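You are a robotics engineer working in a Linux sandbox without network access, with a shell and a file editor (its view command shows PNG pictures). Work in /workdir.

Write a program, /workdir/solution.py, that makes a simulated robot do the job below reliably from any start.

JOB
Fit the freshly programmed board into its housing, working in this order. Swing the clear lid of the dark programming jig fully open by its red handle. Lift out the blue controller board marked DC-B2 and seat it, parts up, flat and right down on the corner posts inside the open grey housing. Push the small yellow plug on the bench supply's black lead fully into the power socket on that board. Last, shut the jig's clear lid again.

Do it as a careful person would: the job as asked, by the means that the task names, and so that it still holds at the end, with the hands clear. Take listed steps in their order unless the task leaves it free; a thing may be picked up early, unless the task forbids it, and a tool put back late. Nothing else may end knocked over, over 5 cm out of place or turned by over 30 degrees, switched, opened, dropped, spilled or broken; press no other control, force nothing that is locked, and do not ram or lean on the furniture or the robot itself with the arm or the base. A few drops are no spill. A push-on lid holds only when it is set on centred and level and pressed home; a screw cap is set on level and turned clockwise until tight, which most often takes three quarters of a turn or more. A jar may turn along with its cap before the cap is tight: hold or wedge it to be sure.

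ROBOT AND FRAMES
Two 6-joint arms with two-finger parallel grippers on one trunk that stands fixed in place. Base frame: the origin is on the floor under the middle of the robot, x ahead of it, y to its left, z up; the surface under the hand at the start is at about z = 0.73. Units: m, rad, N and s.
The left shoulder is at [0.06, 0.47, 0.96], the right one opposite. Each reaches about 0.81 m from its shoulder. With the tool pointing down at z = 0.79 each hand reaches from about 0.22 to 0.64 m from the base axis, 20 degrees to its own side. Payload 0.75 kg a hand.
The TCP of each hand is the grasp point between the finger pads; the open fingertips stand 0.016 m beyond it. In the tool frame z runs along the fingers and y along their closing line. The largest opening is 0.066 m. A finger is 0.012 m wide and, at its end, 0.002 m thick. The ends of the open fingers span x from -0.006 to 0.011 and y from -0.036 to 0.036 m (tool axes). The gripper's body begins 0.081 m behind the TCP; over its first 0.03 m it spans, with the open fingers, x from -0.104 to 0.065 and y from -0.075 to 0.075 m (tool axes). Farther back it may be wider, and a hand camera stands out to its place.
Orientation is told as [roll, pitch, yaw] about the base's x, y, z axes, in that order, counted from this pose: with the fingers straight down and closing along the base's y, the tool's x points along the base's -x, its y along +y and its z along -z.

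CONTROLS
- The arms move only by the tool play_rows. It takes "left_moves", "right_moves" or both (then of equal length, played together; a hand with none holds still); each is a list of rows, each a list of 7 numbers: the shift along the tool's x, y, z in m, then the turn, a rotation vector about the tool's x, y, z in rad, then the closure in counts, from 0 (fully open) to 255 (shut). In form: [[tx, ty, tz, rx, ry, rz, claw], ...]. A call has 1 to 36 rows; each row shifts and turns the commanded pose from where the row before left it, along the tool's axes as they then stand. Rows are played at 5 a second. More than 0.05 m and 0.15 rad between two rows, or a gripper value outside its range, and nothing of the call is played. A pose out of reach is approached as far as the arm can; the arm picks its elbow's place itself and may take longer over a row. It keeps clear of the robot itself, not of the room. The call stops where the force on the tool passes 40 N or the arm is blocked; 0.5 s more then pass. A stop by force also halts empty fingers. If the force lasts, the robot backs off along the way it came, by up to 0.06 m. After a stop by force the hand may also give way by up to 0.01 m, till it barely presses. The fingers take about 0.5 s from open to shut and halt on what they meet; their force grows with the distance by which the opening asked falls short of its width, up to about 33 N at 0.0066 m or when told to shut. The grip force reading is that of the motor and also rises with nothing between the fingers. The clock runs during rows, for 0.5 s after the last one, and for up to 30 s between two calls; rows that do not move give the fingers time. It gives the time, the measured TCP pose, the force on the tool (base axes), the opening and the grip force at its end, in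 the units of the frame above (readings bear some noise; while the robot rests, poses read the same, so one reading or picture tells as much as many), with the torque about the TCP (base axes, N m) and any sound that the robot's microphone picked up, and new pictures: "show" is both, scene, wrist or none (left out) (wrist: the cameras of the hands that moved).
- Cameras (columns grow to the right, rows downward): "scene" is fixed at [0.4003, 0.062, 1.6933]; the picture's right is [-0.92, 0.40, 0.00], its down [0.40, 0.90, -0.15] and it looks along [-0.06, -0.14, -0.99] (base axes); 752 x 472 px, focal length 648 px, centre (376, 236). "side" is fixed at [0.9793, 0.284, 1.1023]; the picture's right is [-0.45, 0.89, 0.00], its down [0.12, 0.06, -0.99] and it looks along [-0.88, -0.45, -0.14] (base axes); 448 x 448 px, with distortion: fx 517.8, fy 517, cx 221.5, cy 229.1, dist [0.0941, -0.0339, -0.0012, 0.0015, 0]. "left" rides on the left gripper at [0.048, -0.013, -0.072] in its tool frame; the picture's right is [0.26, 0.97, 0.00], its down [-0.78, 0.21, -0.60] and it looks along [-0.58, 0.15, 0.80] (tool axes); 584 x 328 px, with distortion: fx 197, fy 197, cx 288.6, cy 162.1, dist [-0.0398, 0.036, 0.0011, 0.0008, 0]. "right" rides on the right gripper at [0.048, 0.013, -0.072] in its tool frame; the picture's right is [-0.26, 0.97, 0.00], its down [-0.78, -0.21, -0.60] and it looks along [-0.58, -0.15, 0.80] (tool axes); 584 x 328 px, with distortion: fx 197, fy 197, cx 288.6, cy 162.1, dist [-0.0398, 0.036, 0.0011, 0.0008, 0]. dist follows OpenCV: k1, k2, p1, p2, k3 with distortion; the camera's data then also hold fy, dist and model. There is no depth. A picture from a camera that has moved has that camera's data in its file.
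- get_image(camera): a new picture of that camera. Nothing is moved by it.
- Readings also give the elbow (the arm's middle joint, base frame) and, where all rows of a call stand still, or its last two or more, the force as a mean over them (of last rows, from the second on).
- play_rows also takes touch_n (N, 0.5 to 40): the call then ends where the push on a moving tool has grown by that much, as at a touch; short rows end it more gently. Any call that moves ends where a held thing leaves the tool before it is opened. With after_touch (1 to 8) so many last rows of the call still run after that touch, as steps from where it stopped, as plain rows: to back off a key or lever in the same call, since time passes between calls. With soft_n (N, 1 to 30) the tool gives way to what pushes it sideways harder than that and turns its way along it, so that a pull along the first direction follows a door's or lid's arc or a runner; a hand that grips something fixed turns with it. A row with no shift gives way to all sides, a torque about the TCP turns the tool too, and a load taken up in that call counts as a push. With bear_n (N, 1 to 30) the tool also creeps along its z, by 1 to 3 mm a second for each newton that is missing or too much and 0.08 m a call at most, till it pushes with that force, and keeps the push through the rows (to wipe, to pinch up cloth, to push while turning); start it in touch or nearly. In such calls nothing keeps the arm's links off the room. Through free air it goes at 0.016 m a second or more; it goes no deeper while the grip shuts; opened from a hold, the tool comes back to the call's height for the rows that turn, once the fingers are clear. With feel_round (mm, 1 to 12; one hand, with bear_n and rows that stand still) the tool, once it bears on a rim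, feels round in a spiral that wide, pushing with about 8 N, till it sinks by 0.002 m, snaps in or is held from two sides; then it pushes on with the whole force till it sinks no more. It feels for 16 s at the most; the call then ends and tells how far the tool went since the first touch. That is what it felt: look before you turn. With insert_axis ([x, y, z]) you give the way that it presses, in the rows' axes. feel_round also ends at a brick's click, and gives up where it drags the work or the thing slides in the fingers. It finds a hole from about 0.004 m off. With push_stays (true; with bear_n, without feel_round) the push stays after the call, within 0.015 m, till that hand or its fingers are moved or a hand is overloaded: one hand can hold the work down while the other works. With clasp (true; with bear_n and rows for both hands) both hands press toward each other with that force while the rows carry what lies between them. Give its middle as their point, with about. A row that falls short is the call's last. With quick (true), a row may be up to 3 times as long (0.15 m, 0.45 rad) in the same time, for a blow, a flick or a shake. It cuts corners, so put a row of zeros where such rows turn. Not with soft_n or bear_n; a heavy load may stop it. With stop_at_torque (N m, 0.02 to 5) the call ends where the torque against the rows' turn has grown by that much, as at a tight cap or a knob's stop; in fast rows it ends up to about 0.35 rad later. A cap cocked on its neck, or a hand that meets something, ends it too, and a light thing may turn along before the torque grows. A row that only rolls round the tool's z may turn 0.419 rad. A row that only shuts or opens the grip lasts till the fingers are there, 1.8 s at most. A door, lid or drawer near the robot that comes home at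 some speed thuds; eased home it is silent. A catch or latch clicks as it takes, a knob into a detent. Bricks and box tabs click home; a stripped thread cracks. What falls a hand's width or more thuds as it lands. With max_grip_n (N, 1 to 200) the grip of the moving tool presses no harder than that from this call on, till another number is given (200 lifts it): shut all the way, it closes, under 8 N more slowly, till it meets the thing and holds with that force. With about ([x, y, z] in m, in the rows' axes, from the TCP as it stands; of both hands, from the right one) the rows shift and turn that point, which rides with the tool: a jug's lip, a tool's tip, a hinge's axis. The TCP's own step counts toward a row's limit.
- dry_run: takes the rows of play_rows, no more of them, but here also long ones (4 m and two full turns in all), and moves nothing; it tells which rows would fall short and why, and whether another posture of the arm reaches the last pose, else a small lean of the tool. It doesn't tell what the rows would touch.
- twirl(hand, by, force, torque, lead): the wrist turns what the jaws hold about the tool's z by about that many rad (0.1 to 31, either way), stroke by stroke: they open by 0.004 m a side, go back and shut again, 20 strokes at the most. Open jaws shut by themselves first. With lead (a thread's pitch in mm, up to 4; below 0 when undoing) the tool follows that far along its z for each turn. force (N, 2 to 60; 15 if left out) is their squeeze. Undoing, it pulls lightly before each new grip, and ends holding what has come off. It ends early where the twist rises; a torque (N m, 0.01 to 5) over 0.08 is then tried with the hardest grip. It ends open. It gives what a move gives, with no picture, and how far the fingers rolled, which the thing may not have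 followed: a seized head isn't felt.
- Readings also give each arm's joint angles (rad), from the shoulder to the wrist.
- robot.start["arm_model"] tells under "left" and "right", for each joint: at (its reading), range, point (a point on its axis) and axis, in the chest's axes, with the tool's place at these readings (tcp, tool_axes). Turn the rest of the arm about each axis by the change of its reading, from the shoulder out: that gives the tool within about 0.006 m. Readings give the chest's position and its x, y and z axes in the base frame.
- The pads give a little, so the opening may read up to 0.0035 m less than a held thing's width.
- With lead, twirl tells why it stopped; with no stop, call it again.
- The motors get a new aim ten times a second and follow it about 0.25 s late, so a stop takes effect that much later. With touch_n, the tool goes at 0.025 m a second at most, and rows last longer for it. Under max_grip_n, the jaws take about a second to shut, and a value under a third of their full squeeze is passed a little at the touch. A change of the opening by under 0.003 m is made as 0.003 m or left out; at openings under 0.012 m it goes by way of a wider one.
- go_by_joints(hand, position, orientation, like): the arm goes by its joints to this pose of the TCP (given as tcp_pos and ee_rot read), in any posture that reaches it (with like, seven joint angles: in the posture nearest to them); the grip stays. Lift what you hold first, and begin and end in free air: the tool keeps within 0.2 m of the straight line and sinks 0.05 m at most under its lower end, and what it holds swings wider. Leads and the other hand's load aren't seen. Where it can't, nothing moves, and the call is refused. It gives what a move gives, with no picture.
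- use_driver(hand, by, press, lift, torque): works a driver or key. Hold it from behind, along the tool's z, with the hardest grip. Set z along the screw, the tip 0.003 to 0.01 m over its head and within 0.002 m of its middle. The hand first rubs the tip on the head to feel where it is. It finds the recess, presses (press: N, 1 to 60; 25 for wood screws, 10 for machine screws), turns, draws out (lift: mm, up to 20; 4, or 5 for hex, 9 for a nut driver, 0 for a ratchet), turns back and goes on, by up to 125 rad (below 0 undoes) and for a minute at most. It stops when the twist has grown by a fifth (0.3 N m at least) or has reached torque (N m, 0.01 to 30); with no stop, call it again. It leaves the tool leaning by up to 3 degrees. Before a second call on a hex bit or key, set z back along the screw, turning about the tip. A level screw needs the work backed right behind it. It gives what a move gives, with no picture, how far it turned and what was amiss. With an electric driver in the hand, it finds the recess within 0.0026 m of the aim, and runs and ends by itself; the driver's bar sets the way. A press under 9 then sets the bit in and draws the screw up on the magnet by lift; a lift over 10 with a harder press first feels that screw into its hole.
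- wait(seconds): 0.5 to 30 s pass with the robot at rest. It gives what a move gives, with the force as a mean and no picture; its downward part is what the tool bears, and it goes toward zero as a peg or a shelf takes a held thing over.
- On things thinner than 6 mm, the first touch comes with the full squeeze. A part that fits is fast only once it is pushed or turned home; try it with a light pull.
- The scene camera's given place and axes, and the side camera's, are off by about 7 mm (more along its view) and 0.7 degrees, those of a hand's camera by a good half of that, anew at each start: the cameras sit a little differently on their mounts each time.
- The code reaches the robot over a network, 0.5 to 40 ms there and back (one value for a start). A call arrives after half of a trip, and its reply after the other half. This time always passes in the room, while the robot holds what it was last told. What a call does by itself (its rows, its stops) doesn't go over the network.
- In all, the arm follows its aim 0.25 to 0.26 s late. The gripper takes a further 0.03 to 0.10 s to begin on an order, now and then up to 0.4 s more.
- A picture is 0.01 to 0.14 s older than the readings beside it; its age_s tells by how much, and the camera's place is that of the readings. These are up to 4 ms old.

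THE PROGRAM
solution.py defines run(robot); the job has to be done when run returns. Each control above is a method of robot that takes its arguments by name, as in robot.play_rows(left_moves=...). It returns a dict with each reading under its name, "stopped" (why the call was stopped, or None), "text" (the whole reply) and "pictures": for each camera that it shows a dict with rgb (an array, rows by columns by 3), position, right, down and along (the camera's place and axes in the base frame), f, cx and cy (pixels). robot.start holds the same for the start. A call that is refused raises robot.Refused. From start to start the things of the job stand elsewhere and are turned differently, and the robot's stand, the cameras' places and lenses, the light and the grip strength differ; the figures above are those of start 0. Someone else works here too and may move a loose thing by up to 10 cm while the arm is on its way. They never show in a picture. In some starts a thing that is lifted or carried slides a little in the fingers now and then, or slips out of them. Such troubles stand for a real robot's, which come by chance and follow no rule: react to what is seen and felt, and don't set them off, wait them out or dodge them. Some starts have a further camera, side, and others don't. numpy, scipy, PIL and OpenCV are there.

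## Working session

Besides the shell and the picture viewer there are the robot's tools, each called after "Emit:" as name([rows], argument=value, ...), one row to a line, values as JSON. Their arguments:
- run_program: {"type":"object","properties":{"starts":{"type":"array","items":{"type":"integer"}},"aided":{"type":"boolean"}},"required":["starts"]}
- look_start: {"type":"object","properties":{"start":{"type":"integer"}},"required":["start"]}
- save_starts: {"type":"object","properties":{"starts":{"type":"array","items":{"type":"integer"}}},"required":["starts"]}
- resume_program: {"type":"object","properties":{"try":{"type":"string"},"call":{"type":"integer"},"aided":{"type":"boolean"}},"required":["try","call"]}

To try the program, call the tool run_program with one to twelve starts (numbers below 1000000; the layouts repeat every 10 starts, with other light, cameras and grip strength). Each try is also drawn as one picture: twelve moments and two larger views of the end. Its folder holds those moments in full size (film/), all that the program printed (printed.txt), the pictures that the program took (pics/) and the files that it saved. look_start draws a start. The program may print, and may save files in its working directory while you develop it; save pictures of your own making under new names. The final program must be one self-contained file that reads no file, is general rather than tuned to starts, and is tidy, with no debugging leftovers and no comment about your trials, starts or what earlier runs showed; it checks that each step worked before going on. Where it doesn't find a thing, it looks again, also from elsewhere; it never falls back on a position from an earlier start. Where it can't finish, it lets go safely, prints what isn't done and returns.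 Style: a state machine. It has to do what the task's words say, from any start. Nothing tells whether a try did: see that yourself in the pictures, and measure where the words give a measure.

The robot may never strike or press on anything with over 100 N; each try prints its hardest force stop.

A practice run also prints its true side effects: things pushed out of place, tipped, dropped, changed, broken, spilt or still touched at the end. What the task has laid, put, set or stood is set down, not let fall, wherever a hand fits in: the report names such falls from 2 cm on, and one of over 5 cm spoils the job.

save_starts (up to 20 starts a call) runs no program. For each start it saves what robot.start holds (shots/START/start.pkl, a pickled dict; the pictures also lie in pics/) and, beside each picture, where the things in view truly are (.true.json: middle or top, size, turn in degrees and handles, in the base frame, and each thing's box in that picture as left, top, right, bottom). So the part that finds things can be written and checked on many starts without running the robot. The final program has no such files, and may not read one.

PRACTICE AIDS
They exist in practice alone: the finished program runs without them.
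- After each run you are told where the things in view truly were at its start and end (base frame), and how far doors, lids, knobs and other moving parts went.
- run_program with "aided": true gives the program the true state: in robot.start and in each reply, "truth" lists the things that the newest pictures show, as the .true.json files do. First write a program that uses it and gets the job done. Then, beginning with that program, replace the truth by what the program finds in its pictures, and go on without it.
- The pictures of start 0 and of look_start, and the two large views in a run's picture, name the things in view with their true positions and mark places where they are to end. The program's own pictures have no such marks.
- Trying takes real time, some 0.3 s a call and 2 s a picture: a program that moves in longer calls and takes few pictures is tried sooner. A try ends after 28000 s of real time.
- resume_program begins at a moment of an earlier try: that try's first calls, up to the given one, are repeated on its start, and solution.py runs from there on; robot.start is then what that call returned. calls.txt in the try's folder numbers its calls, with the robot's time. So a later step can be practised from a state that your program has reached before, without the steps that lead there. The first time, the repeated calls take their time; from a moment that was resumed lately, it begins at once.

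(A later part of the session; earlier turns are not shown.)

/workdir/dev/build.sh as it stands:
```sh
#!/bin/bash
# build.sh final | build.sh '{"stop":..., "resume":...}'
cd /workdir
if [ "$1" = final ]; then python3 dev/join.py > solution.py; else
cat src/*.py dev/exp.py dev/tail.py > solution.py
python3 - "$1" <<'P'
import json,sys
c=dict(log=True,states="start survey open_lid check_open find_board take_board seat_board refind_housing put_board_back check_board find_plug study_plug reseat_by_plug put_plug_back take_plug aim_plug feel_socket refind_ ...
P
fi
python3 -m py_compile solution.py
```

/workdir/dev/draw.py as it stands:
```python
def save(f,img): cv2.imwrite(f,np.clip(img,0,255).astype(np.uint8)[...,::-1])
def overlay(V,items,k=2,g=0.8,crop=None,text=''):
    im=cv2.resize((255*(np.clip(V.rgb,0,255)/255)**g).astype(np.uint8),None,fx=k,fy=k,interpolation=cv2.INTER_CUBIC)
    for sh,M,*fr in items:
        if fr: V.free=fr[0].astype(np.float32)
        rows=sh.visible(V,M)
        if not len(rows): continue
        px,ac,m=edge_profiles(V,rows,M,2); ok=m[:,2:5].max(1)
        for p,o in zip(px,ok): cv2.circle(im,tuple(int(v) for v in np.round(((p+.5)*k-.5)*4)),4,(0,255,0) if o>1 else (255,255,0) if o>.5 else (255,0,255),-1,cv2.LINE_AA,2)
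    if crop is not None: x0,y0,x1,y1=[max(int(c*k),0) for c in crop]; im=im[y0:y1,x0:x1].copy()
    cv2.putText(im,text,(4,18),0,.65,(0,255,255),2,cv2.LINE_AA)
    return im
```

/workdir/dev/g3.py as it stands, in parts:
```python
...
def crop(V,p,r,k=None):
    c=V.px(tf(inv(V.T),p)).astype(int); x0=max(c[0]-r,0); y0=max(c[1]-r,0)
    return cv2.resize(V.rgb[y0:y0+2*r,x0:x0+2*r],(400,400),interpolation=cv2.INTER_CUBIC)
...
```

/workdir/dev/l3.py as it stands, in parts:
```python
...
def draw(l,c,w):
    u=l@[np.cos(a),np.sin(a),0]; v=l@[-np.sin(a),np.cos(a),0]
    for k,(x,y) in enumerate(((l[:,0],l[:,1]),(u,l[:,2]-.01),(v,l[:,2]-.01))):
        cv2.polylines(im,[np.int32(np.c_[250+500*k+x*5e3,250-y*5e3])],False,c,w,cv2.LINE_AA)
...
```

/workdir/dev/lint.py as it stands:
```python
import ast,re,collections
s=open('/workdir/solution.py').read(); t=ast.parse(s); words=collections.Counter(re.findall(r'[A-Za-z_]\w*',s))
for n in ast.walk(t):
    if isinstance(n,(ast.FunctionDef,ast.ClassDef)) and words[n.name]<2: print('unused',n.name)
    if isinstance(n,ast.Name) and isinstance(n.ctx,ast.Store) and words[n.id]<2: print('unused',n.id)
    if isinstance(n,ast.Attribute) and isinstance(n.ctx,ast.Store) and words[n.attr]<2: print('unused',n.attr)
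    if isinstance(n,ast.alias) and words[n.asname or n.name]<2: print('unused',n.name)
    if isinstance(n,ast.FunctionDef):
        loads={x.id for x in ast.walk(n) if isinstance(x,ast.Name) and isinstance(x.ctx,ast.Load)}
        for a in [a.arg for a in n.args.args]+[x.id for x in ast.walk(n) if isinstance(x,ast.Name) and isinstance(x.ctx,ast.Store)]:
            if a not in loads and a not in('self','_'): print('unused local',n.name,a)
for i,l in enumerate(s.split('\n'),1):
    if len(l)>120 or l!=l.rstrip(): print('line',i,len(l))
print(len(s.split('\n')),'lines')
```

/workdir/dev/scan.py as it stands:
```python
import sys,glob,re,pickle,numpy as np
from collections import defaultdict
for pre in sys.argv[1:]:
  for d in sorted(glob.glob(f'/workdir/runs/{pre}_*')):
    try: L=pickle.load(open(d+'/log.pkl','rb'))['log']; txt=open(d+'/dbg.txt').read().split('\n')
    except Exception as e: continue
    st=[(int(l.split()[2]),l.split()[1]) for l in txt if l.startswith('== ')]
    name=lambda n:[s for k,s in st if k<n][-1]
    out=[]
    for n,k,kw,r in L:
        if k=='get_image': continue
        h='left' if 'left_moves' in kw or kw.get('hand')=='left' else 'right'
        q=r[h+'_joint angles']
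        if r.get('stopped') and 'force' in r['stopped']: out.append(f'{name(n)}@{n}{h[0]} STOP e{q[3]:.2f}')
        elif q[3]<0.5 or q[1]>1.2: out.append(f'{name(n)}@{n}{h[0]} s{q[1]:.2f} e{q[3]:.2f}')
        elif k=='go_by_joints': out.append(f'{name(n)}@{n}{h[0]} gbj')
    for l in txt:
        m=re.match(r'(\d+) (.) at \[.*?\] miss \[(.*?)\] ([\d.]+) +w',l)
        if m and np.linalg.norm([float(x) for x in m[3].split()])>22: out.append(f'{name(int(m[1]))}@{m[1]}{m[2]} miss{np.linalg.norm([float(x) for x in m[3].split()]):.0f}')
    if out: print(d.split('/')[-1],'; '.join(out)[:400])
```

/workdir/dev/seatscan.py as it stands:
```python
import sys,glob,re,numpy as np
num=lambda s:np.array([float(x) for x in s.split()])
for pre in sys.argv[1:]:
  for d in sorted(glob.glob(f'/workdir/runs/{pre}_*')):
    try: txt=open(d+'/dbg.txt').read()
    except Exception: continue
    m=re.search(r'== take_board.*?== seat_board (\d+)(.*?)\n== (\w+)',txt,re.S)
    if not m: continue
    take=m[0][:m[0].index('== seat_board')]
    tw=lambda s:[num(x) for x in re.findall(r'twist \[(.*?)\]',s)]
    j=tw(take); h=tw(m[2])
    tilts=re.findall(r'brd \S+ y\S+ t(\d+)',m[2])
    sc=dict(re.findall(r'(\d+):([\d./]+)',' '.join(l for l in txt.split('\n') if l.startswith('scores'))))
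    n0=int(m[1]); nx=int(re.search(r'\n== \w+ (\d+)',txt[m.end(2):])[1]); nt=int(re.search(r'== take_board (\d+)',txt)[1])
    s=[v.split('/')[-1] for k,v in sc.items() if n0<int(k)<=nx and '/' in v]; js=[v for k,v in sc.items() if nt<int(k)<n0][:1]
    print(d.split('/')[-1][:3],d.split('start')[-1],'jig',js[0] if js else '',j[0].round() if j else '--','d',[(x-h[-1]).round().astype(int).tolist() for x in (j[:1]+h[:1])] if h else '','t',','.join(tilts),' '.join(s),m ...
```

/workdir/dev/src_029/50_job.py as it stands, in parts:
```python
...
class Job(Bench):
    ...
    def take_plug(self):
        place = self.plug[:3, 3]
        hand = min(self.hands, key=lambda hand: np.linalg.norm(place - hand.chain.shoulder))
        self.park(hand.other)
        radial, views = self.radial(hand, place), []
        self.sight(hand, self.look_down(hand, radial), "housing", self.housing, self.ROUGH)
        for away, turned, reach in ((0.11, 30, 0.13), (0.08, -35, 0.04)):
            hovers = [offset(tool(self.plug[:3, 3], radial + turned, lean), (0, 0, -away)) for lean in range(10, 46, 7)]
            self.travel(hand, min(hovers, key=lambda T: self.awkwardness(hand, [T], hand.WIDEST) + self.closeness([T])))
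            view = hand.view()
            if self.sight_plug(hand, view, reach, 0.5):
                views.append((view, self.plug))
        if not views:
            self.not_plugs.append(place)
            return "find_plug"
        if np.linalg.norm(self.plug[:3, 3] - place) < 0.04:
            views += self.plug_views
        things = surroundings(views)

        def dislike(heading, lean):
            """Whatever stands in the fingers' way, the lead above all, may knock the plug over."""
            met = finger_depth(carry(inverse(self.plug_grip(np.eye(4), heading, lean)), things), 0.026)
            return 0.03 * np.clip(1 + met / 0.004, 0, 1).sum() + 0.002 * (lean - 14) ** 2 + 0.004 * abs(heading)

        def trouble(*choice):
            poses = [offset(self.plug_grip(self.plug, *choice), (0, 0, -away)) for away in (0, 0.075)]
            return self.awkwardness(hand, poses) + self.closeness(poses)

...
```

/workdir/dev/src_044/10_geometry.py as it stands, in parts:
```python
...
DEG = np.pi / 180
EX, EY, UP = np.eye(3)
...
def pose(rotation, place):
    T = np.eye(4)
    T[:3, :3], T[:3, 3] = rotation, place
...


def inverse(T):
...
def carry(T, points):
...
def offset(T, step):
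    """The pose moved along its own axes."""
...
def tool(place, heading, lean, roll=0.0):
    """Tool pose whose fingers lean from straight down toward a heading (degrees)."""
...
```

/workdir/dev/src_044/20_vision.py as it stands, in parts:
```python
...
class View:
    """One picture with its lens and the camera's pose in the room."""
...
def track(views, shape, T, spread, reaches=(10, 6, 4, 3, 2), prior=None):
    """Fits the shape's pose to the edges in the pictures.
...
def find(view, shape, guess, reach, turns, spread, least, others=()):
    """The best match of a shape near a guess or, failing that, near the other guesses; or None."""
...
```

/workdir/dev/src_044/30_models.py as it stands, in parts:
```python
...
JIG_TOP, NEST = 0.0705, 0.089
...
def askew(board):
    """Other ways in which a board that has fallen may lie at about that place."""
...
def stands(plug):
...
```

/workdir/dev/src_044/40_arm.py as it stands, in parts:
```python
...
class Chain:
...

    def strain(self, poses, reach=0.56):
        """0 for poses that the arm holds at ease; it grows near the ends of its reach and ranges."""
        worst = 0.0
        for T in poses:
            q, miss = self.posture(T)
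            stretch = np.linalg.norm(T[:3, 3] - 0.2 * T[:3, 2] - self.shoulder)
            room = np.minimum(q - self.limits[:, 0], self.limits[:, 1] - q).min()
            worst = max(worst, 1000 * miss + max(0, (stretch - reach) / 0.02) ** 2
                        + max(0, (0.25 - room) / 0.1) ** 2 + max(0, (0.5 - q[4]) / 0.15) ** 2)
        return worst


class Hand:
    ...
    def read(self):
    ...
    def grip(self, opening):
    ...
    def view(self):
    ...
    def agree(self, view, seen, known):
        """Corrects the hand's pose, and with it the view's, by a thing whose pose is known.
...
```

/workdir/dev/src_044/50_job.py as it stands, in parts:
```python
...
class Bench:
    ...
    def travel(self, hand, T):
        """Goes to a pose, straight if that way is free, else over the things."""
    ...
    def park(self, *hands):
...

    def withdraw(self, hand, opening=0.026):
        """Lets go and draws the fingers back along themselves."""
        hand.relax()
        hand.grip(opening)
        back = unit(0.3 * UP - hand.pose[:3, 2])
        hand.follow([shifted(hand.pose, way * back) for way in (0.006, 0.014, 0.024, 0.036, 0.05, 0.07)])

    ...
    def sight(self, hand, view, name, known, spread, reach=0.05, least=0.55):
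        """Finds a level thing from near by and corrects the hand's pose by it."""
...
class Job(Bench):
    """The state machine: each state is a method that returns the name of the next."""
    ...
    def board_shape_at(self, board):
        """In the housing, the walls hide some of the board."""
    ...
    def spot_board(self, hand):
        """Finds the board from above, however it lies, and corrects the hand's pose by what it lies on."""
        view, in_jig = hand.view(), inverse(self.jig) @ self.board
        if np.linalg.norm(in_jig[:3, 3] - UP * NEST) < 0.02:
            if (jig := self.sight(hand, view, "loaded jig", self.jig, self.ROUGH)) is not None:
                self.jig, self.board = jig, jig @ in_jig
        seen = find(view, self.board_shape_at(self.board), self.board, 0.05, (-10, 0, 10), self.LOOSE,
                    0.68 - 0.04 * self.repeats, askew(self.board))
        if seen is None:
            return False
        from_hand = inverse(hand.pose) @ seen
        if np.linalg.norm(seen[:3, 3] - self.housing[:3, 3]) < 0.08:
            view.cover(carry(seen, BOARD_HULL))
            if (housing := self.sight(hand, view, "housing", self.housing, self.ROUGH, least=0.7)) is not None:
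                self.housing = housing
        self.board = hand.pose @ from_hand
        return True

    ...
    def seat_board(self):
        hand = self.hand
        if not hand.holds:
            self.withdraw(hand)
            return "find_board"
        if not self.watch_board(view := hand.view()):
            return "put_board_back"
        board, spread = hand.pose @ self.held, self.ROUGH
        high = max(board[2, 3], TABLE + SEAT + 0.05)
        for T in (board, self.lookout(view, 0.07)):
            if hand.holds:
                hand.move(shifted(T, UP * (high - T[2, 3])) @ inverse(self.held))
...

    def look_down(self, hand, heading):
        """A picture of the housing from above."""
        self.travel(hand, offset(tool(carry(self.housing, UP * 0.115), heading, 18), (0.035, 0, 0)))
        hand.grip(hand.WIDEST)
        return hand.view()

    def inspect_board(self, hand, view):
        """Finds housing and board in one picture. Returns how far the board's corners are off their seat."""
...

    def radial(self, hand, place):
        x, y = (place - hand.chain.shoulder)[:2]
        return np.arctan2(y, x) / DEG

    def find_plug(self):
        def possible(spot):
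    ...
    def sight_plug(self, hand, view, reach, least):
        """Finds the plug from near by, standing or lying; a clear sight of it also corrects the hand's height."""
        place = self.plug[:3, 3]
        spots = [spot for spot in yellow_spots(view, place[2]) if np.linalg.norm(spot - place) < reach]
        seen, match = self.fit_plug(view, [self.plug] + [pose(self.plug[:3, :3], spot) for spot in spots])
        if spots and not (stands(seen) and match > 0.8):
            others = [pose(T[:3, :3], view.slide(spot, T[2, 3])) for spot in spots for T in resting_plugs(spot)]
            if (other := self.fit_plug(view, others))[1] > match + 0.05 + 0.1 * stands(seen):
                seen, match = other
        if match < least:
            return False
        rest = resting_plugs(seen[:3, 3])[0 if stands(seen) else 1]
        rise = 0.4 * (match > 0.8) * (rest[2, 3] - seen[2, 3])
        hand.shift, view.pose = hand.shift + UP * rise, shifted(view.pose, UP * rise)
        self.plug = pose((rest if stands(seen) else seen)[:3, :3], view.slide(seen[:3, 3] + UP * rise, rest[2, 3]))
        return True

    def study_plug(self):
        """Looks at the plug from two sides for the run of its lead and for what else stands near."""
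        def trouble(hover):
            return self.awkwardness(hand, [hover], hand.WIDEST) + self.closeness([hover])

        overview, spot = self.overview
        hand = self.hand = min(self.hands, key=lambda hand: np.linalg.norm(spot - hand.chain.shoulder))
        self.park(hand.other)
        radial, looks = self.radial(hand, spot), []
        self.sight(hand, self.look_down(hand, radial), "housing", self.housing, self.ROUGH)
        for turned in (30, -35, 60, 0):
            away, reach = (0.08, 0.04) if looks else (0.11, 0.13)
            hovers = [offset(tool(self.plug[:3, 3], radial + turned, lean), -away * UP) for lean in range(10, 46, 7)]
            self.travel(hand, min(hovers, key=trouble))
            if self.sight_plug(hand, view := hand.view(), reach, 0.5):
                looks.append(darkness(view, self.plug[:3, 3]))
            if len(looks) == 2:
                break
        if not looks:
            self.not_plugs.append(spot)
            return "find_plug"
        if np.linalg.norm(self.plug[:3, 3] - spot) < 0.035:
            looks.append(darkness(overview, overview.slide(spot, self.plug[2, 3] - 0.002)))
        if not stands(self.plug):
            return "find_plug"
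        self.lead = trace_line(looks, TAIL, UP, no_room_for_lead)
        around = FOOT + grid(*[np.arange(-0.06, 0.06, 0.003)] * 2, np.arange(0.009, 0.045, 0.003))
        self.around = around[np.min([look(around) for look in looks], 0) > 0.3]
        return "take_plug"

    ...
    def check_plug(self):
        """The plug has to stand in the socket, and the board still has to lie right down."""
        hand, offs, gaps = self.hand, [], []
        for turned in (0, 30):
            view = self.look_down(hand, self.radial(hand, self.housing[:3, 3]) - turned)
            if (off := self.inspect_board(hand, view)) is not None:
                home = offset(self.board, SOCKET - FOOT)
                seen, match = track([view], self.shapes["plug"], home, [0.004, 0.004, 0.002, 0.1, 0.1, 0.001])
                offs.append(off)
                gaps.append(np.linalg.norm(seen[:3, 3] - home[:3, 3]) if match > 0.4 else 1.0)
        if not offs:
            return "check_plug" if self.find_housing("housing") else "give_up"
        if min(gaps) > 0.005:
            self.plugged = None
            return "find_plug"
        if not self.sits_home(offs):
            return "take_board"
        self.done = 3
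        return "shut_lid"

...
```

```bash
cd /workdir && cat dev/sub.py; cp -r src dev/src_046 && python3 - <<'P'
p='/workdir/src/50_job.py'; s=open(p).read()
def sub(a,b):
    global s
    assert s.count(a)==1,(s.count(a),a); s=s.replace(a,b)
sub('''        view, in_jig = hand.view(), inverse(self.jig) @ self.board
        if np.linalg.norm(in_jig[:3, 3] - UP * NEST) < 0.02:
            if (jig := self.sight(hand, view, "loaded jig", self.jig, self.ROUGH)) is not None:
                self.jig, self.board = jig, jig @ in_jig
        seen = find(view, self.board_shape_at(self.board), self.board, 0.05, (-10, 0, 10), self.LOOSE,
                    0.68 - 0.04 * self.repeats, askew(self.board))
        if seen is None:
            return False
        from_hand = inverse(hand.pose) @ seen
''','''        view = hand.view()
        seen = find(view, self.board_shape_at(self.board), self.board, 0.05, (-10, 0, 10), self.LOOSE,
                    0.68 - 0.04 * self.repeats, askew(self.board))
        if seen is None:
            return False
        from_hand = inverse(hand.pose) @ seen
        if np.linalg.norm(carry(inverse(self.jig), self.board[:3, 3]) - UP * NEST) < 0.02:
            jig, match = track([view], self.shapes["loaded jig"], offset(seen, -UP * NEST), self.ROUGH)
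            if match > 0.7:
                self.jig = hand.agree(view, jig, self.jig)
''')
sub('''    def look_down(self, hand, heading):
        """A picture of the housing from above."""
        self.travel(hand, offset(tool(carry(self.housing, UP * 0.115), heading, 18), (0.035, 0, 0)))
        hand.grip(hand.WIDEST)
        return hand.view()
''','''    def look_down(self, hand, turned):
        """A picture of the housing from above."""
        place = self.housing[:3, 3]
        self.travel(hand, offset(tool(place, self.radial(hand, place) - turned, 18), -0.11 * UP))
        hand.grip(hand.WIDEST)
        return hand.view()
''')
sub('''        hand = self.hand
        offs = [self.inspect_board(hand, self.look_down(hand, hand.heading + turned)) for turned in (0, 25)]
''','''        hand = self.nearer_hand(self.housing[:3, 3])
        offs = [self.inspect_board(hand, self.look_down(hand, turned)) for turned in (0, 30)]
''')
sub('''    def radial(self, hand, place):
        x, y = (place - hand.chain.shoulder)[:2]
        return np.arctan2(y, x) / DEG

''','')
sub('''    def withdraw(self, hand, opening=0.026):''','''    def nearer_hand(self, place):
        """The hand that reaches a place more easily; the other gets out of its way."""
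        hand = min(self.hands, key=lambda hand: np.linalg.norm(place - hand.chain.shoulder))
        self.park(hand.other)
        return hand

    def withdraw(self, hand, opening=0.026):''')
sub('''        hand = self.hand = min(self.hands, key=lambda hand: np.linalg.norm(spot - hand.chain.shoulder))
        self.park(hand.other)
        radial, looks = self.radial(hand, spot), []
        self.sight(hand, self.look_down(hand, radial), "housing", self.housing, self.ROUGH)
''','''        hand = self.hand = self.nearer_hand(spot)
        radial, looks = self.radial(hand, spot), []
        self.sight(hand, self.look_down(hand, 20), "housing", self.housing, self.ROUGH)
''')
sub('''self.look_down(hand, self.radial(hand, self.housing[:3, 3]) - turned)''','''self.look_down(hand, turned)''')
s=s.replace('self.radial(hand, ','hand.chain.radial(')
open(p,'w').write(s)
p='/workdir/src/40_arm.py'; s=open(p).read()
sub('''    def strain(self, poses, reach=0.56):''','''    def radial(self, place):
        """The heading from the shoulder to a place."""
        x, y = (place - self.shoulder)[:2]
        return np.arctan2(y, x) / DEG

    def strain(self, poses, reach=0.56):''')
open(p,'w').write(s)
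P
grep -n "radial" src/*.py; grep -n "^def track" -A6 src/20_vision.py
cat > dev/spot_test.py <<'P'
import sys,glob,pickle,re,numpy as np,time
from multiprocessing import Pool
def load(dirn):
    g={}; exec(''.join(open(f).read() for f in sorted(glob.glob(dirn+'/*.py'))),g); return g
G={'old':load('/workdir/dev/src_046'),'new':load('/workdir/src')}
def one(d):
    try:
        f=sorted(glob.glob(d+'/st_*_take_board.pkl'),key=lambda f:int(f.split('st_')[-1].split('_')[0]))[0]
        old,_,n=pickle.load(open(f,'rb')); L=pickle.load(open(d+'/log.pkl','rb'))
    except Exception as e: return None
    log=L['log']; i=[k for k,c in enumerate(log) if c[0]>n and c[1]=='get_image'][0]
    cam=log[i][2]['camera']
    if cam=='scene': return None
    out=d.split('/')[-1]+' '; rng=np.random.default_rng(1)
    errs=[(np.zeros(3),np.zeros(3))]+[(rng.normal(0,.05,3),rng.normal(0,.008,3)) for _ in range(3)]
    for key,g in G.items():
        res=[]
        for dr,dt in errs:
            class R:
                start=L['start']
                def get_image(s,camera): return log[i][3]
            job=g['Job'](R())
            for h,dd in zip(job.hands,old['hands']): h.__dict__.update(dd); h.reply=log[i-1][3]
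            job.jig,job.board,job.housing=(old['job'][k] for k in('jig','board','housing'))
            h=job.hands[cam=='right']; h.twist=g['turn'](dr)@h.twist; h.shift=h.shift+dt; t0=h.twist
            ok=job.spot_board(h)
            res.append(('-' if not ok else 'n' if h.twist is t0 else '')+(''.join(f'{x:+.0f}' for x in g['turn_vector'](h.twist)*57.3) if ok else ''))
        out+=f'| {key} '+' '.join(res)+' '
    return out
if __name__=='__main__':
    ds=[d for p in sys.argv[1:] for d in sorted(glob.glob(f'/workdir/runs/{p}_*'))]
    with Pool(4) as p:
        for o in p.imap(one,ds):
            if o: print(o,flush=True)
P
nproc; OMP_NUM_THREADS=1 timeout 560 python3 dev/spot_test.py 034 035 038 040 046
```

```text
def sub(f,*pairs):
    f='/workdir/'+f; s=open(f).read()
    for a,b in pairs:
        assert s.count(a)==1,(f,s.count(a),a[:70])
        s=s.replace(a,b)
    open(f,'w').write(s)
src/40_arm.py:49:    def radial(self, place):
src/50_job.py:501:        self.travel(hand, offset(tool(place, hand.chain.radial(place) - turned, 18), -0.11 * UP))
src/50_job.py:584:        radial, looks = hand.chain.radial(spot), []
src/50_job.py:588:            hovers = [offset(tool(self.plug[:3, 3], radial + turned, lean), -away * UP) for lean in range(10, 46, 7)]
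src/50_job.py:622:        choices = grid((0.022, 0.028, 0.035, 0.044), hand.chain.radial(studied) + np.arange(-120, 121, 5),
170:def track(views, shape, T, spread, reaches=(10, 6, 4, 3, 2), prior=None):
171-    """Fits the shape's pose to the edges in the pictures.
172-
173-    `spread` gives the expected shift and turn from the prior, along the shape's own axes.
174-    Returns the pose and the share of the visible edge points that match.
175-    """
176-    prior = T if prior is None else prior
2
034_start101 | old +2-1-1 +2-1-1 +2-1-1 +2-1-1 | new +2-1-1 +2-1-1 +2-1-1 +2-1-1 
034_start102 | old +3-1+2 +3-1+2 +3-1+2 +3-1+2 | new +3-1+2 +3-1+2 n-2+3-1 +3-1+2 
034_start103 | old -1-0-1 -1-0-1 -1-0-1 -1-0-1 | new -1-0-1 -1-0-1 -1-0-1 -1-0-1 
034_start104 | old +2+0+1 +2+0+1 +1+2+2 +2+0+1 | new +2+0+1 +2+0+1 +2+0+1 +2+0+1 
034_start105 | old +2-2-0 +2-2-0 +2-2-0 +2-2-0 | new +2-2-0 +2-2-0 +1-2-0 +2-2-0 
034_start107 | old +2-3-2 +2-3-2 +2-3-2 +2-3-2 | new +2-3-2 +2-3-2 +2-3-2 +2-3-2 
034_start108 | old -2+0-1 -2+0-1 -2+0-1 -2+0-1 | new -2+0-1 -2+0-1 -2+0-1 -2+0-1 
034_start109 | old -1-0-1 -1-0-1 -1-0-1 -1-0-1 | new -1-0-1 -1-0-1 -1-0-1 -1-0-1 
035_start113 | old -1-0-1 -1-0-1 -1-0-1 -1-0-1 | new -1-0-1 -1-0-1 -1-0-1 -1-0-1 
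035_start115 | old +2-2+1 +2-2+1 +2-2+1 +2-2+1 | new +2-2+1 +2-2+1 +2-2+1 +2-2+1 
035_start116 | old -5+1+5 -5+1+5 -5+2+5 -5+1+5 | new -5+1+5 -5+1+5 -5+1+5 -5+1+5 
035_start125 | old +2-1-0 +2-1-0 +2-1-0 +2-1-0 | new +2-1-0 +2-1-0 +2-1-0 +2-1-0 
038_start310 | old +3-2-2 +3-2-2 +3-2-2 +3-2-2 | new +4-2-2 +4-2-2 +4-2-2 +4-2-2 
038_start311 | old +2-1+1 +2-1+1 +2-1+1 +2-1+1 | new +2-1+1 +2-1+1 +1-1+0 +2-1+1 
038_start313 | old -1-1-0 -1-1-0 -1-1-0 -1-1-0 | new -1-1-1 -1-1-1 -1-1-1 -1-1-1 
038_start315 | old +2-2+0 +2-2+0 +2-2+0 +2-2+0 | new +2-2+0 +2-2+0 +1-1-0 +2-2+0 
038_start316 | old -5+1+5 -5+1+5 -5+1+5 -5+1+5 | new -5+1+5 -5+1+5 -5+1+5 -5+1+5 
038_start317 | old +2-3-2 +2-3-2 +2-3-2 +2-3-2 | new +2-3-2 +2-3-2 +2-3-2 +2-3-2 
038_start318 | old -2+0-0 -2+0-0 -2+0-0 -2+0-0 | new -2+0-0 -2+0-0 -2+0-0 -2+0-0 
038_start319 | old -1-1-2 -1-1-2 -1-1-2 -1-0-2 | new -1-0-2 -1-0-2 -1-0-2 -1-0-2 
040_start400 | old +4-2-2 +4-2-2 +4-2-2 +4-2-2 | new +4-2-2 +4-2-2 +4-2-2 +4-2-2 
040_start402 | old +2-1+2 +2-1+2 +2-1+2 +2-1+2 | new +2-1+2 +2-1+2 +2-1+2 +2-1+2 
040_start404 | old +2-0+2 +2-0+2 n-2+3+1 +2-0+2 | new +2-0+2 +2-0+2 +2-0+2 +2-0+2 
040_start407 | old +2-3-2 +2-3-2 +2-3-2 +2-3-2 | new +2-3-2 +2-3-2 +2-3-2 +2-3-2 
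046_start501 | old +2-2-0 +2-2-0 +2-2-0 +2-2-0 | new +2-2-0 +2-2-0 +2-2-0 +2-2-0 
046_start502 | old +2-1+1 +2-1+1 +2-1+1 +2-1+1 | new +2-1+1 +2-1+1 +2-1+1 +2-1+1 
046_start503 | old -1-0-2 -1-0-2 -1-0-2 -1-0-2 | new -1-0-2 -1-0-2 -1-0-2 -1-0-2 
046_start504 | old n-2+1-1 +3+0+1 n-3+2+0 n-4+0-2 | new +3+0+1 +3+0+1 +3+0+1 +3+0+1 
046_start506 | old -5+1+5 -5+1+5 -5+1+5 -5+1+5 | new -5+1+5 -5+1+5 -5+1+5 -5+1+5 
046_start509 | old -1-0-1 -1-0-1 -1-0-1 -1-0-1 | new -1-0-1 -1-0-1 -1-0-1 -1-0-1 
```

```bash
cd /workdir && python3 - <<'P'
import sys; sys.path.insert(0,'dev')
from sub import sub
sub('src/50_job.py',('''        from_hand = inverse(hand.pose) @ seen
        if np.linalg.norm(carry(inverse(self.jig), self.board[:3, 3]) - UP * NEST) < 0.02:
            jig, match = track([view], self.shapes["loaded jig"], offset(seen, -UP * NEST), self.ROUGH)
            if match > 0.7:
                self.jig = hand.agree(view, jig, self.jig)
''','''        from_hand, in_jig = inverse(hand.pose) @ seen, inverse(self.jig) @ self.board
        if np.linalg.norm(in_jig[:3, 3] - UP * NEST) < 0.02:
            jig = find(view, self.shapes["loaded jig"], seen @ inverse(in_jig), 0.02, (-7, 0, 7), self.ROUGH, 0.65)
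            if jig is not None:
                self.jig = hand.agree(view, jig, self.jig)
'''))
P
sed -i "s/G={'old':load('\/workdir\/dev\/src_046'),/G={/; s/range(3)\]/range(7)]/; s/Pool(4)/Pool(2)/" dev/spot_test.py; OMP_NUM_THREADS=1 timeout 560 python3 dev/spot_test.py 034 035 038 040 046
```

```text
034_start101 | new +2-1-1 +2-1-1 +2-1-1 +2-1-1 +2-1-1 +2-1-1 +2-1-1 +2-1-1 
034_start102 | new +3-1+2 +3-1+2 +3-1+2 +3-1+2 +3-1+2 +3-1+2 +3-1+2 +3-1+2 
034_start103 | new -1-0-1 -1-0-1 -1-0-1 -1-0-1 -1-0-1 -1-0-1 -1-0-1 -1-0-1 
034_start104 | new +2+0+1 +2+0+1 +2+0+1 +2+0+1 +2+0+1 +2+0+1 +2+0+1 +2+0+1 
034_start105 | new +2-2-0 +2-2-0 +1-2-0 +2-2-0 +2-2-0 +2-2-0 +2-2-0 +2-2-0 
034_start107 | new +2-3-2 +2-3-2 +2-3-2 +2-3-2 +2-3-2 +2-3-2 +2-3-2 +2-3-2 
034_start108 | new -2+0-1 -2+0-1 -2+0-1 -2+0-1 -2+0-1 -2+0-1 -2+0-1 -2+0-1 
034_start109 | new -1-0-1 -1-0-1 -1-0-1 -1-0-1 -1-0-1 -1-0-1 -1-0-1 -1-0-1 
035_start113 | new -1-0-1 -1-0-1 -1-0-1 -1-0-1 -1-0-1 -1-0-1 -1-0-1 -1-0-1 
035_start115 | new +2-2+1 +2-2+1 +2-2+1 +2-2+1 +2-2+1 +2-2+1 +2-2+1 +2-2+1 
035_start116 | new -5+1+5 -5+1+5 -5+1+5 -5+1+5 -5+1+5 -5+1+5 -5+1+5 -5+1+5 
035_start125 | new +2-1-0 +2-1-0 +2-1-0 +2-1-0 +2-1-0 +2-1-0 +2-1-0 +2-1-0 
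038_start310 | new +4-2-2 +4-2-2 +4-2-2 +4-2-2 +4-2-2 +4-2-2 +4-2-2 +4-2-2 
038_start311 | new +2-1+1 +2-1+1 +2-1+0 +2-1+1 +2-1+1 +2-1+1 +2-1+1 +2-1+1 
038_start313 | new -1-1-1 -1-1-1 -1-1-1 -1-1-1 -1-1-1 -1-1-1 -1-1-1 -1-1-1 
038_start315 | new +2-2+0 +2-2+0 +2-2+0 +2-2+0 +2-2+0 +2-2+0 +2-2+0 +2-2+0 
038_start316 | new -5+1+5 -5+1+5 -5+1+5 -5+1+5 -5+1+5 -5+1+5 -5+1+5 -5+1+5 
038_start317 | new +2-3-2 +2-3-2 +2-3-2 +2-3-2 +2-3-2 +2-3-2 +2-3-2 +2-3-2 
038_start318 | new -2+0-0 -2+0-0 -2+0-0 -2+0-0 -2+0-0 -2+0-0 -2+0-0 -2+0-0 
038_start319 | new -1-0-2 -1-0-2 -1-0-2 -1-0-2 -1-0-2 -1-0-2 -1-0-2 -1-0-2 
040_start400 | new +4-2-2 +4-2-2 +4-2-2 +4-2-2 +4-2-2 +4-2-2 +4-2-2 +4-2-2 
040_start402 | new +2-1+2 +2-1+2 +2-1+2 +2-1+2 +2-1+2 +2-1+2 +2-1+2 +2-1+2 
040_start404 | new +2-0+2 +2-0+2 +2-0+2 +2-0+2 +2-0+2 +2-0+2 +2-0+2 +2-0+2 
040_start407 | new +2-3-2 +2-3-2 +2-3-2 +2-3-2 +2-3-2 +2-3-2 +2-3-2 +2-3-2 
046_start501 | new +2-2-0 +2-2-0 +2-2-0 +2-2-0 +2-2-0 +2-2-0 +2-2-0 +2-2-0 
046_start502 | new +2-1+1 +2-1+1 +2-1+1 +2-1+1 +2-1+1 +2-1+1 +2-1+1 +2-1+1 
046_start503 | new -1-0-2 -1-0-2 -1-0-2 -1-0-2 -1-0-2 -1-0-2 -1-0-2 -1-0-2 
046_start504 | new +3+0+1 +3+0+1 +3+0+1 +3+0+1 +3+0+1 +3+0+1 +3+0+1 +3+0+1 
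046_start506 | new -5+1+5 -5+1+5 -5+1+5 -5+1+5 -5+1+5 -5+1+5 -5+1+5 -5+1+5 
046_start509 | new -1-0-1 -1-0-1 -1-0-1 -1-0-1 -1-0-1 -1-0-1 -1-0-1 -1-0-1 
```

```bash
cd /workdir && sed -n '/^class View/,/^class /p' src/20_vision.py | head -60; grep -n "class PlugShape" -A48 src/30_models.py; cat runs/045_start503/pics/135_right.json | head -c 700; ls runs/046_start503/*take_plug*
```

```text
class View:
    """One picture with its lens and the camera's pose in the room."""

    def __init__(self, picture):
        self.rgb = np.asarray(picture["rgb"], np.float32)
        axes = np.array([picture["right"], picture["down"], picture["along"]], float).T
        self.pose = pose(square(axes), picture["position"])
        self.focal = np.array([picture["f"], picture.get("fy", picture["f"])], float)
        self.centre = np.array([picture["cx"], picture["cy"]], float)
        self.dist = np.array(picture.get("dist", np.zeros(5)), float)
        self.free = np.ones(self.rgb.shape[:2], np.float32)
        self.free[:2] = self.free[-2:] = self.free[:, :2] = self.free[:, -2:] = 0

    def project(self, points):
        """Pixels of points that are given in the camera's frame."""
        points = np.asarray(points, float)
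        x, y = np.moveaxis(np.clip(points[..., :2] / np.maximum(points[..., 2:], 1e-4), -4, 4), -1, 0)
        k1, k2, p1, p2, k3 = self.dist
        r = np.minimum(x * x + y * y, 3.5)
        gain = 1 + r * (k1 + r * (k2 + r * k3))
        bent = [x * gain + 2 * p1 * x * y + p2 * (r + 2 * x * x),
                y * gain + 2 * p2 * x * y + p1 * (r + 2 * y * y)]
        return np.stack(bent, -1) * self.focal + self.centre

    def ray(self, pixels):
        """Directions in the room in which these pixels look."""
        pixels = np.asarray(pixels, float)
        flat = (pixels - self.centre) / self.focal
        for _ in range(20):
            rays = np.concatenate([flat, np.ones(flat.shape[:-1] + (1,))], -1)
            flat = flat + 0.7 * (pixels - self.project(rays)) / self.focal
        return unit(rays) @ self.pose[:3, :3].T

    def pixels(self, points):
        """Pixels of points that are given in the room's frame."""
        return self.project(carry(inverse(self.pose), points))

    def meet(self, pixel, height):
        """The point at a height that a pixel looks at."""
        ray = self.ray(pixel)
        return self.pose[:3, 3] + ray * (height - self.pose[2, 3]) / min(ray[2], -0.02)

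    def slide(self, point, height):
        """The point at a height that is seen in the same direction as this one."""
        return self.meet(self.pixels(point), height)

    def logs(self, blur=0.8):
        return np.log(cv2.GaussianBlur(self.rgb, (0, 0), blur) + 12)

    def cover(self, corners, margin=2):
        """Marks the hull of these points in the room as hiding what lies behind it."""
        hull = cv2.convexHull(np.round(self.pixels(corners)).astype(np.int32))
        cv2.fillPoly(self.free, [hull], 0)
        cv2.polylines(self.free, [hull], True, 0, 2 * margin + 1)


def sample(image, pixels):
    """Values of an image at pixels of any array shape."""
    flat = np.asarray(pixels, np.float32).reshape(-1, 2)
    table = np.pad(flat, ((0, -len(flat) % 512), (0, 0))).reshape(-1, 512, 2)
214:class PlugShape(Shape):
215-    """The plug's round yellow body, whose outline depends on the view."""
216-
217-    def __init__(self):
218-        super().__init__(0.0012)
219-        angles = np.arange(16) * np.pi / 8
220-        self.skin = np.array([(r * np.cos(a), r * np.sin(a), z) for z, r in PLUG_PROFILE for a in angles])
221-
222-    def visible(self, view, M):
223-        seen = carry(M, self.skin)
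224-        flat = (seen[:, :2] / np.maximum(seen[:, 2:], 1e-3)).astype(np.float32)
225-        corners = self.skin[cv2.convexHull(flat, returnPoints=False).ravel()]
226-        self.rows = []
227-        for a, b in zip(corners, np.roll(corners, 1, 0)):
228-            self.edge(a, b, unit(self.skin.mean(0) - (a + b) / 2), 3 * YELLOWER)
229-        return super().visible(view, M)
{"position": [0.3829, -0.2941, 0.8245], "right": [-0.3194, 0.9456, 0.0618], "down": [0.6469, 0.17, 0.7434], "along": [0.6924, 0.2773, -0.666], "f": 197.0, "cx": 288.6, "cy": 162.1, "fy": 197.0, "dist": [-0.0398, 0.036, 0.0011, 0.0008, 0], "model": "radial", "age_s": 0.024}runs/046_start503/st_159_take_plug.pkl
```

```bash
cd /workdir && cat > dev/plug_replay.py <<'P'
import sys,glob,pickle,json,numpy as np
from PIL import Image
exec(''.join(open(f).read() for f in sorted(glob.glob('/workdir/src/*.py'))))
exec(open('/workdir/dev/draw.py').read())
np.set_printoptions(precision=1,suppress=True)
old,_,n=pickle.load(open('runs/046_start503/st_159_take_plug.pkl','rb')); L=pickle.load(open('runs/046_start503/log.pkl','rb'))
class R:
    start=L['start']
    def get_image(s,camera): return {'pictures':{camera:s.pic}}
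r=R(); job=Job(r); h=job.hands[1]
given=inverse(h.read)@View(L['start']['pictures']['right']).pose
h.__dict__.update(old['hands'][1]); job.plug=old['job']['plug']
fp=job.fit_plug
def fit(view,g):
    T,m=fp(view,g); print('   fit',len(g),'stands' if stands(T) else 'LIES',f'{m:.2f}',T[:3,3]*1e3); return T,m
job.fit_plug=fit; ims=[]
for seq in ((127,131,133,135),(151,153,156,158),(173,175,177,180)):
    job.plug=old['job']['plug']
    for k,away in zip(seq,(.075,.045,.022,0)):
        p=json.load(open(f'runs/045_start503/pics/{k}_right.json')); p['rgb']=np.array(Image.open(f'runs/045_start503/pics/{k}_right.png').convert('RGB')); r.pic=p
        T=View(p).pose@inverse(given)
        h.reply=dict(h.reply,right_tcp_pos=T[:3,3],right_ee_rot=Rotation.from_matrix(T[:3,:3]@np.diag([-1.,1,-1])).as_euler('xyz'),right_width=0.035)
        v=h.view(); print(k); ok=job.sight_plug(h,v,0.04+away,0.3); print('  ->',ok,stands(job.plug))
        if away==0:
            o=overlay(v,[(job.shapes['plug'],inverse(v.pose)@job.plug,v.free>0)],3); save(f'view/p{k}.png',o)
P
python3 dev/plug_replay.py; python3 -c "
from PIL import Image
W=Image.new('RGB',(1500,600))
for i,k in enumerate((135,158,180)): W.paste(Image.open(f'/workdir/view/p{k}.png').crop((600,150,1100,750)),(500*i,0))
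W.save('/workdir/view/a.png')"
```

```text
127
   fit 2 stands 0.53 [ 448.4 -268.9  750.8]
   fit 13 LIES 0.55 [ 459.2 -262.3  736.2]
  -> True True
131
   fit 2 stands 0.60 [ 450.9 -268.4  750.7]
   fit 13 LIES 0.62 [ 458.6 -265.7  736.4]
  -> True True
133
   fit 2 stands 0.55 [ 450.  -270.3  751.3]
   fit 13 LIES 0.63 [ 460.7 -265.   736.4]
  -> True True
135
   fit 2 stands 0.58 [ 449.5 -270.8  752.1]
   fit 13 LIES 0.74 [ 461.3 -263.8  736. ]
  -> True False
151
   fit 2 stands 0.56 [ 451.4 -265.1  751.3]
   fit 13 stands 0.56 [ 451.4 -265.1  751.3]
  -> True True
153
   fit 2 stands 0.62 [ 450.7 -268.6  751.1]
   fit 13 LIES 0.62 [ 457.8 -266.   736.5]
  -> True True
156
   fit 2 stands 0.55 [ 449.9 -270.4  751.2]
   fit 13 LIES 0.61 [ 460.3 -265.2  736.3]
  -> True True
158
   fit 2 stands 0.58 [ 449.1 -270.9  752.5]
   fit 13 LIES 0.73 [ 461.  -263.8  735.9]
  -> True True
173
   fit 2 stands 0.55 [ 448.3 -269.   750.8]
   fit 13 stands 0.55 [ 448.3 -269.   750.8]
  -> True True
175
   fit 2 stands 0.55 [ 449.7 -270.1  751. ]
   fit 13 stands 0.55 [ 449.7 -270.1  751. ]
  -> True True
177
   fit 2 stands 0.57 [ 449.9 -270.2  751.2]
   fit 13 LIES 0.64 [ 460.5 -265.1  736.1]
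  -> True True
180
   fit 2 stands 0.57 [ 449.  -271.2  752.5]
   fit 13 LIES 0.72 [ 460.3 -264.4  736.4]
  -> True True
```

View /workdir/view/a.png

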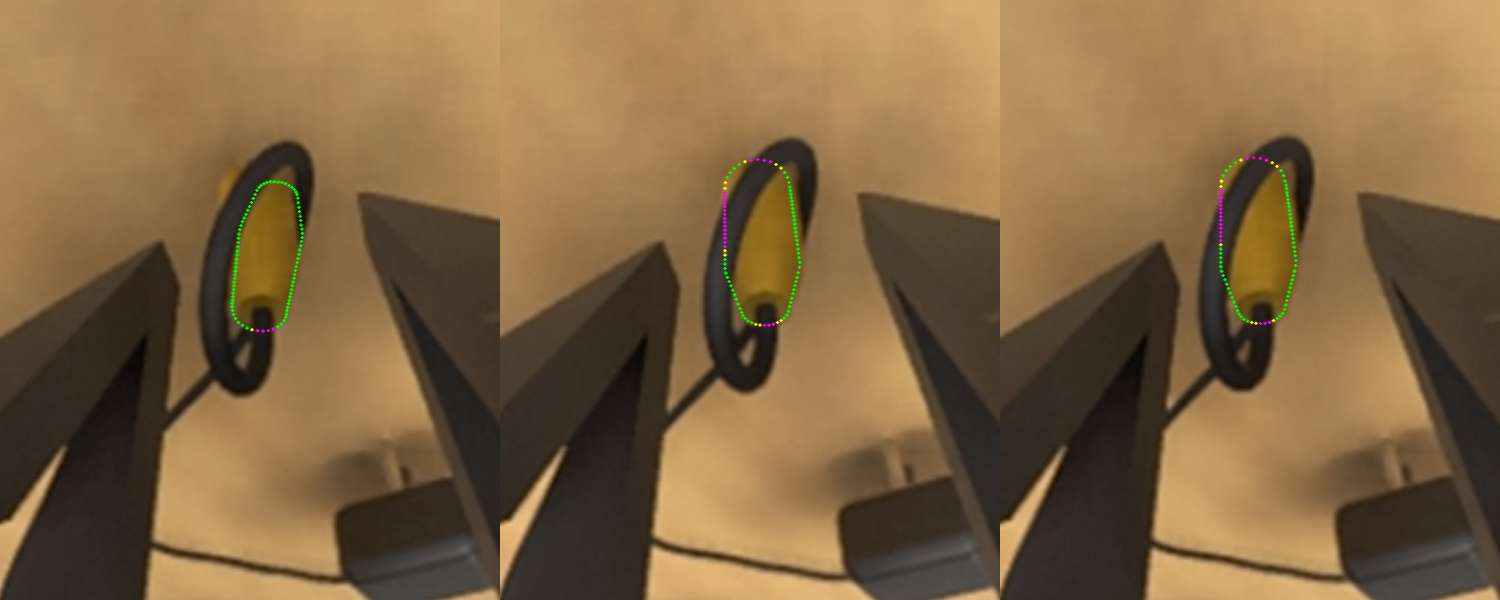

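```bash
cd /workdir && python3 - <<'P'
import sys; sys.path.insert(0,'dev')
from sub import sub
sub('src/50_job.py',('match + 0.05 + 0.1 * stands(seen)','match + 0.05 + 0.22 * stands(seen)'))
P
dev/build.sh final && python3 dev/lint.py && dev/build.sh '{}'
```

```text
1665 lines
```

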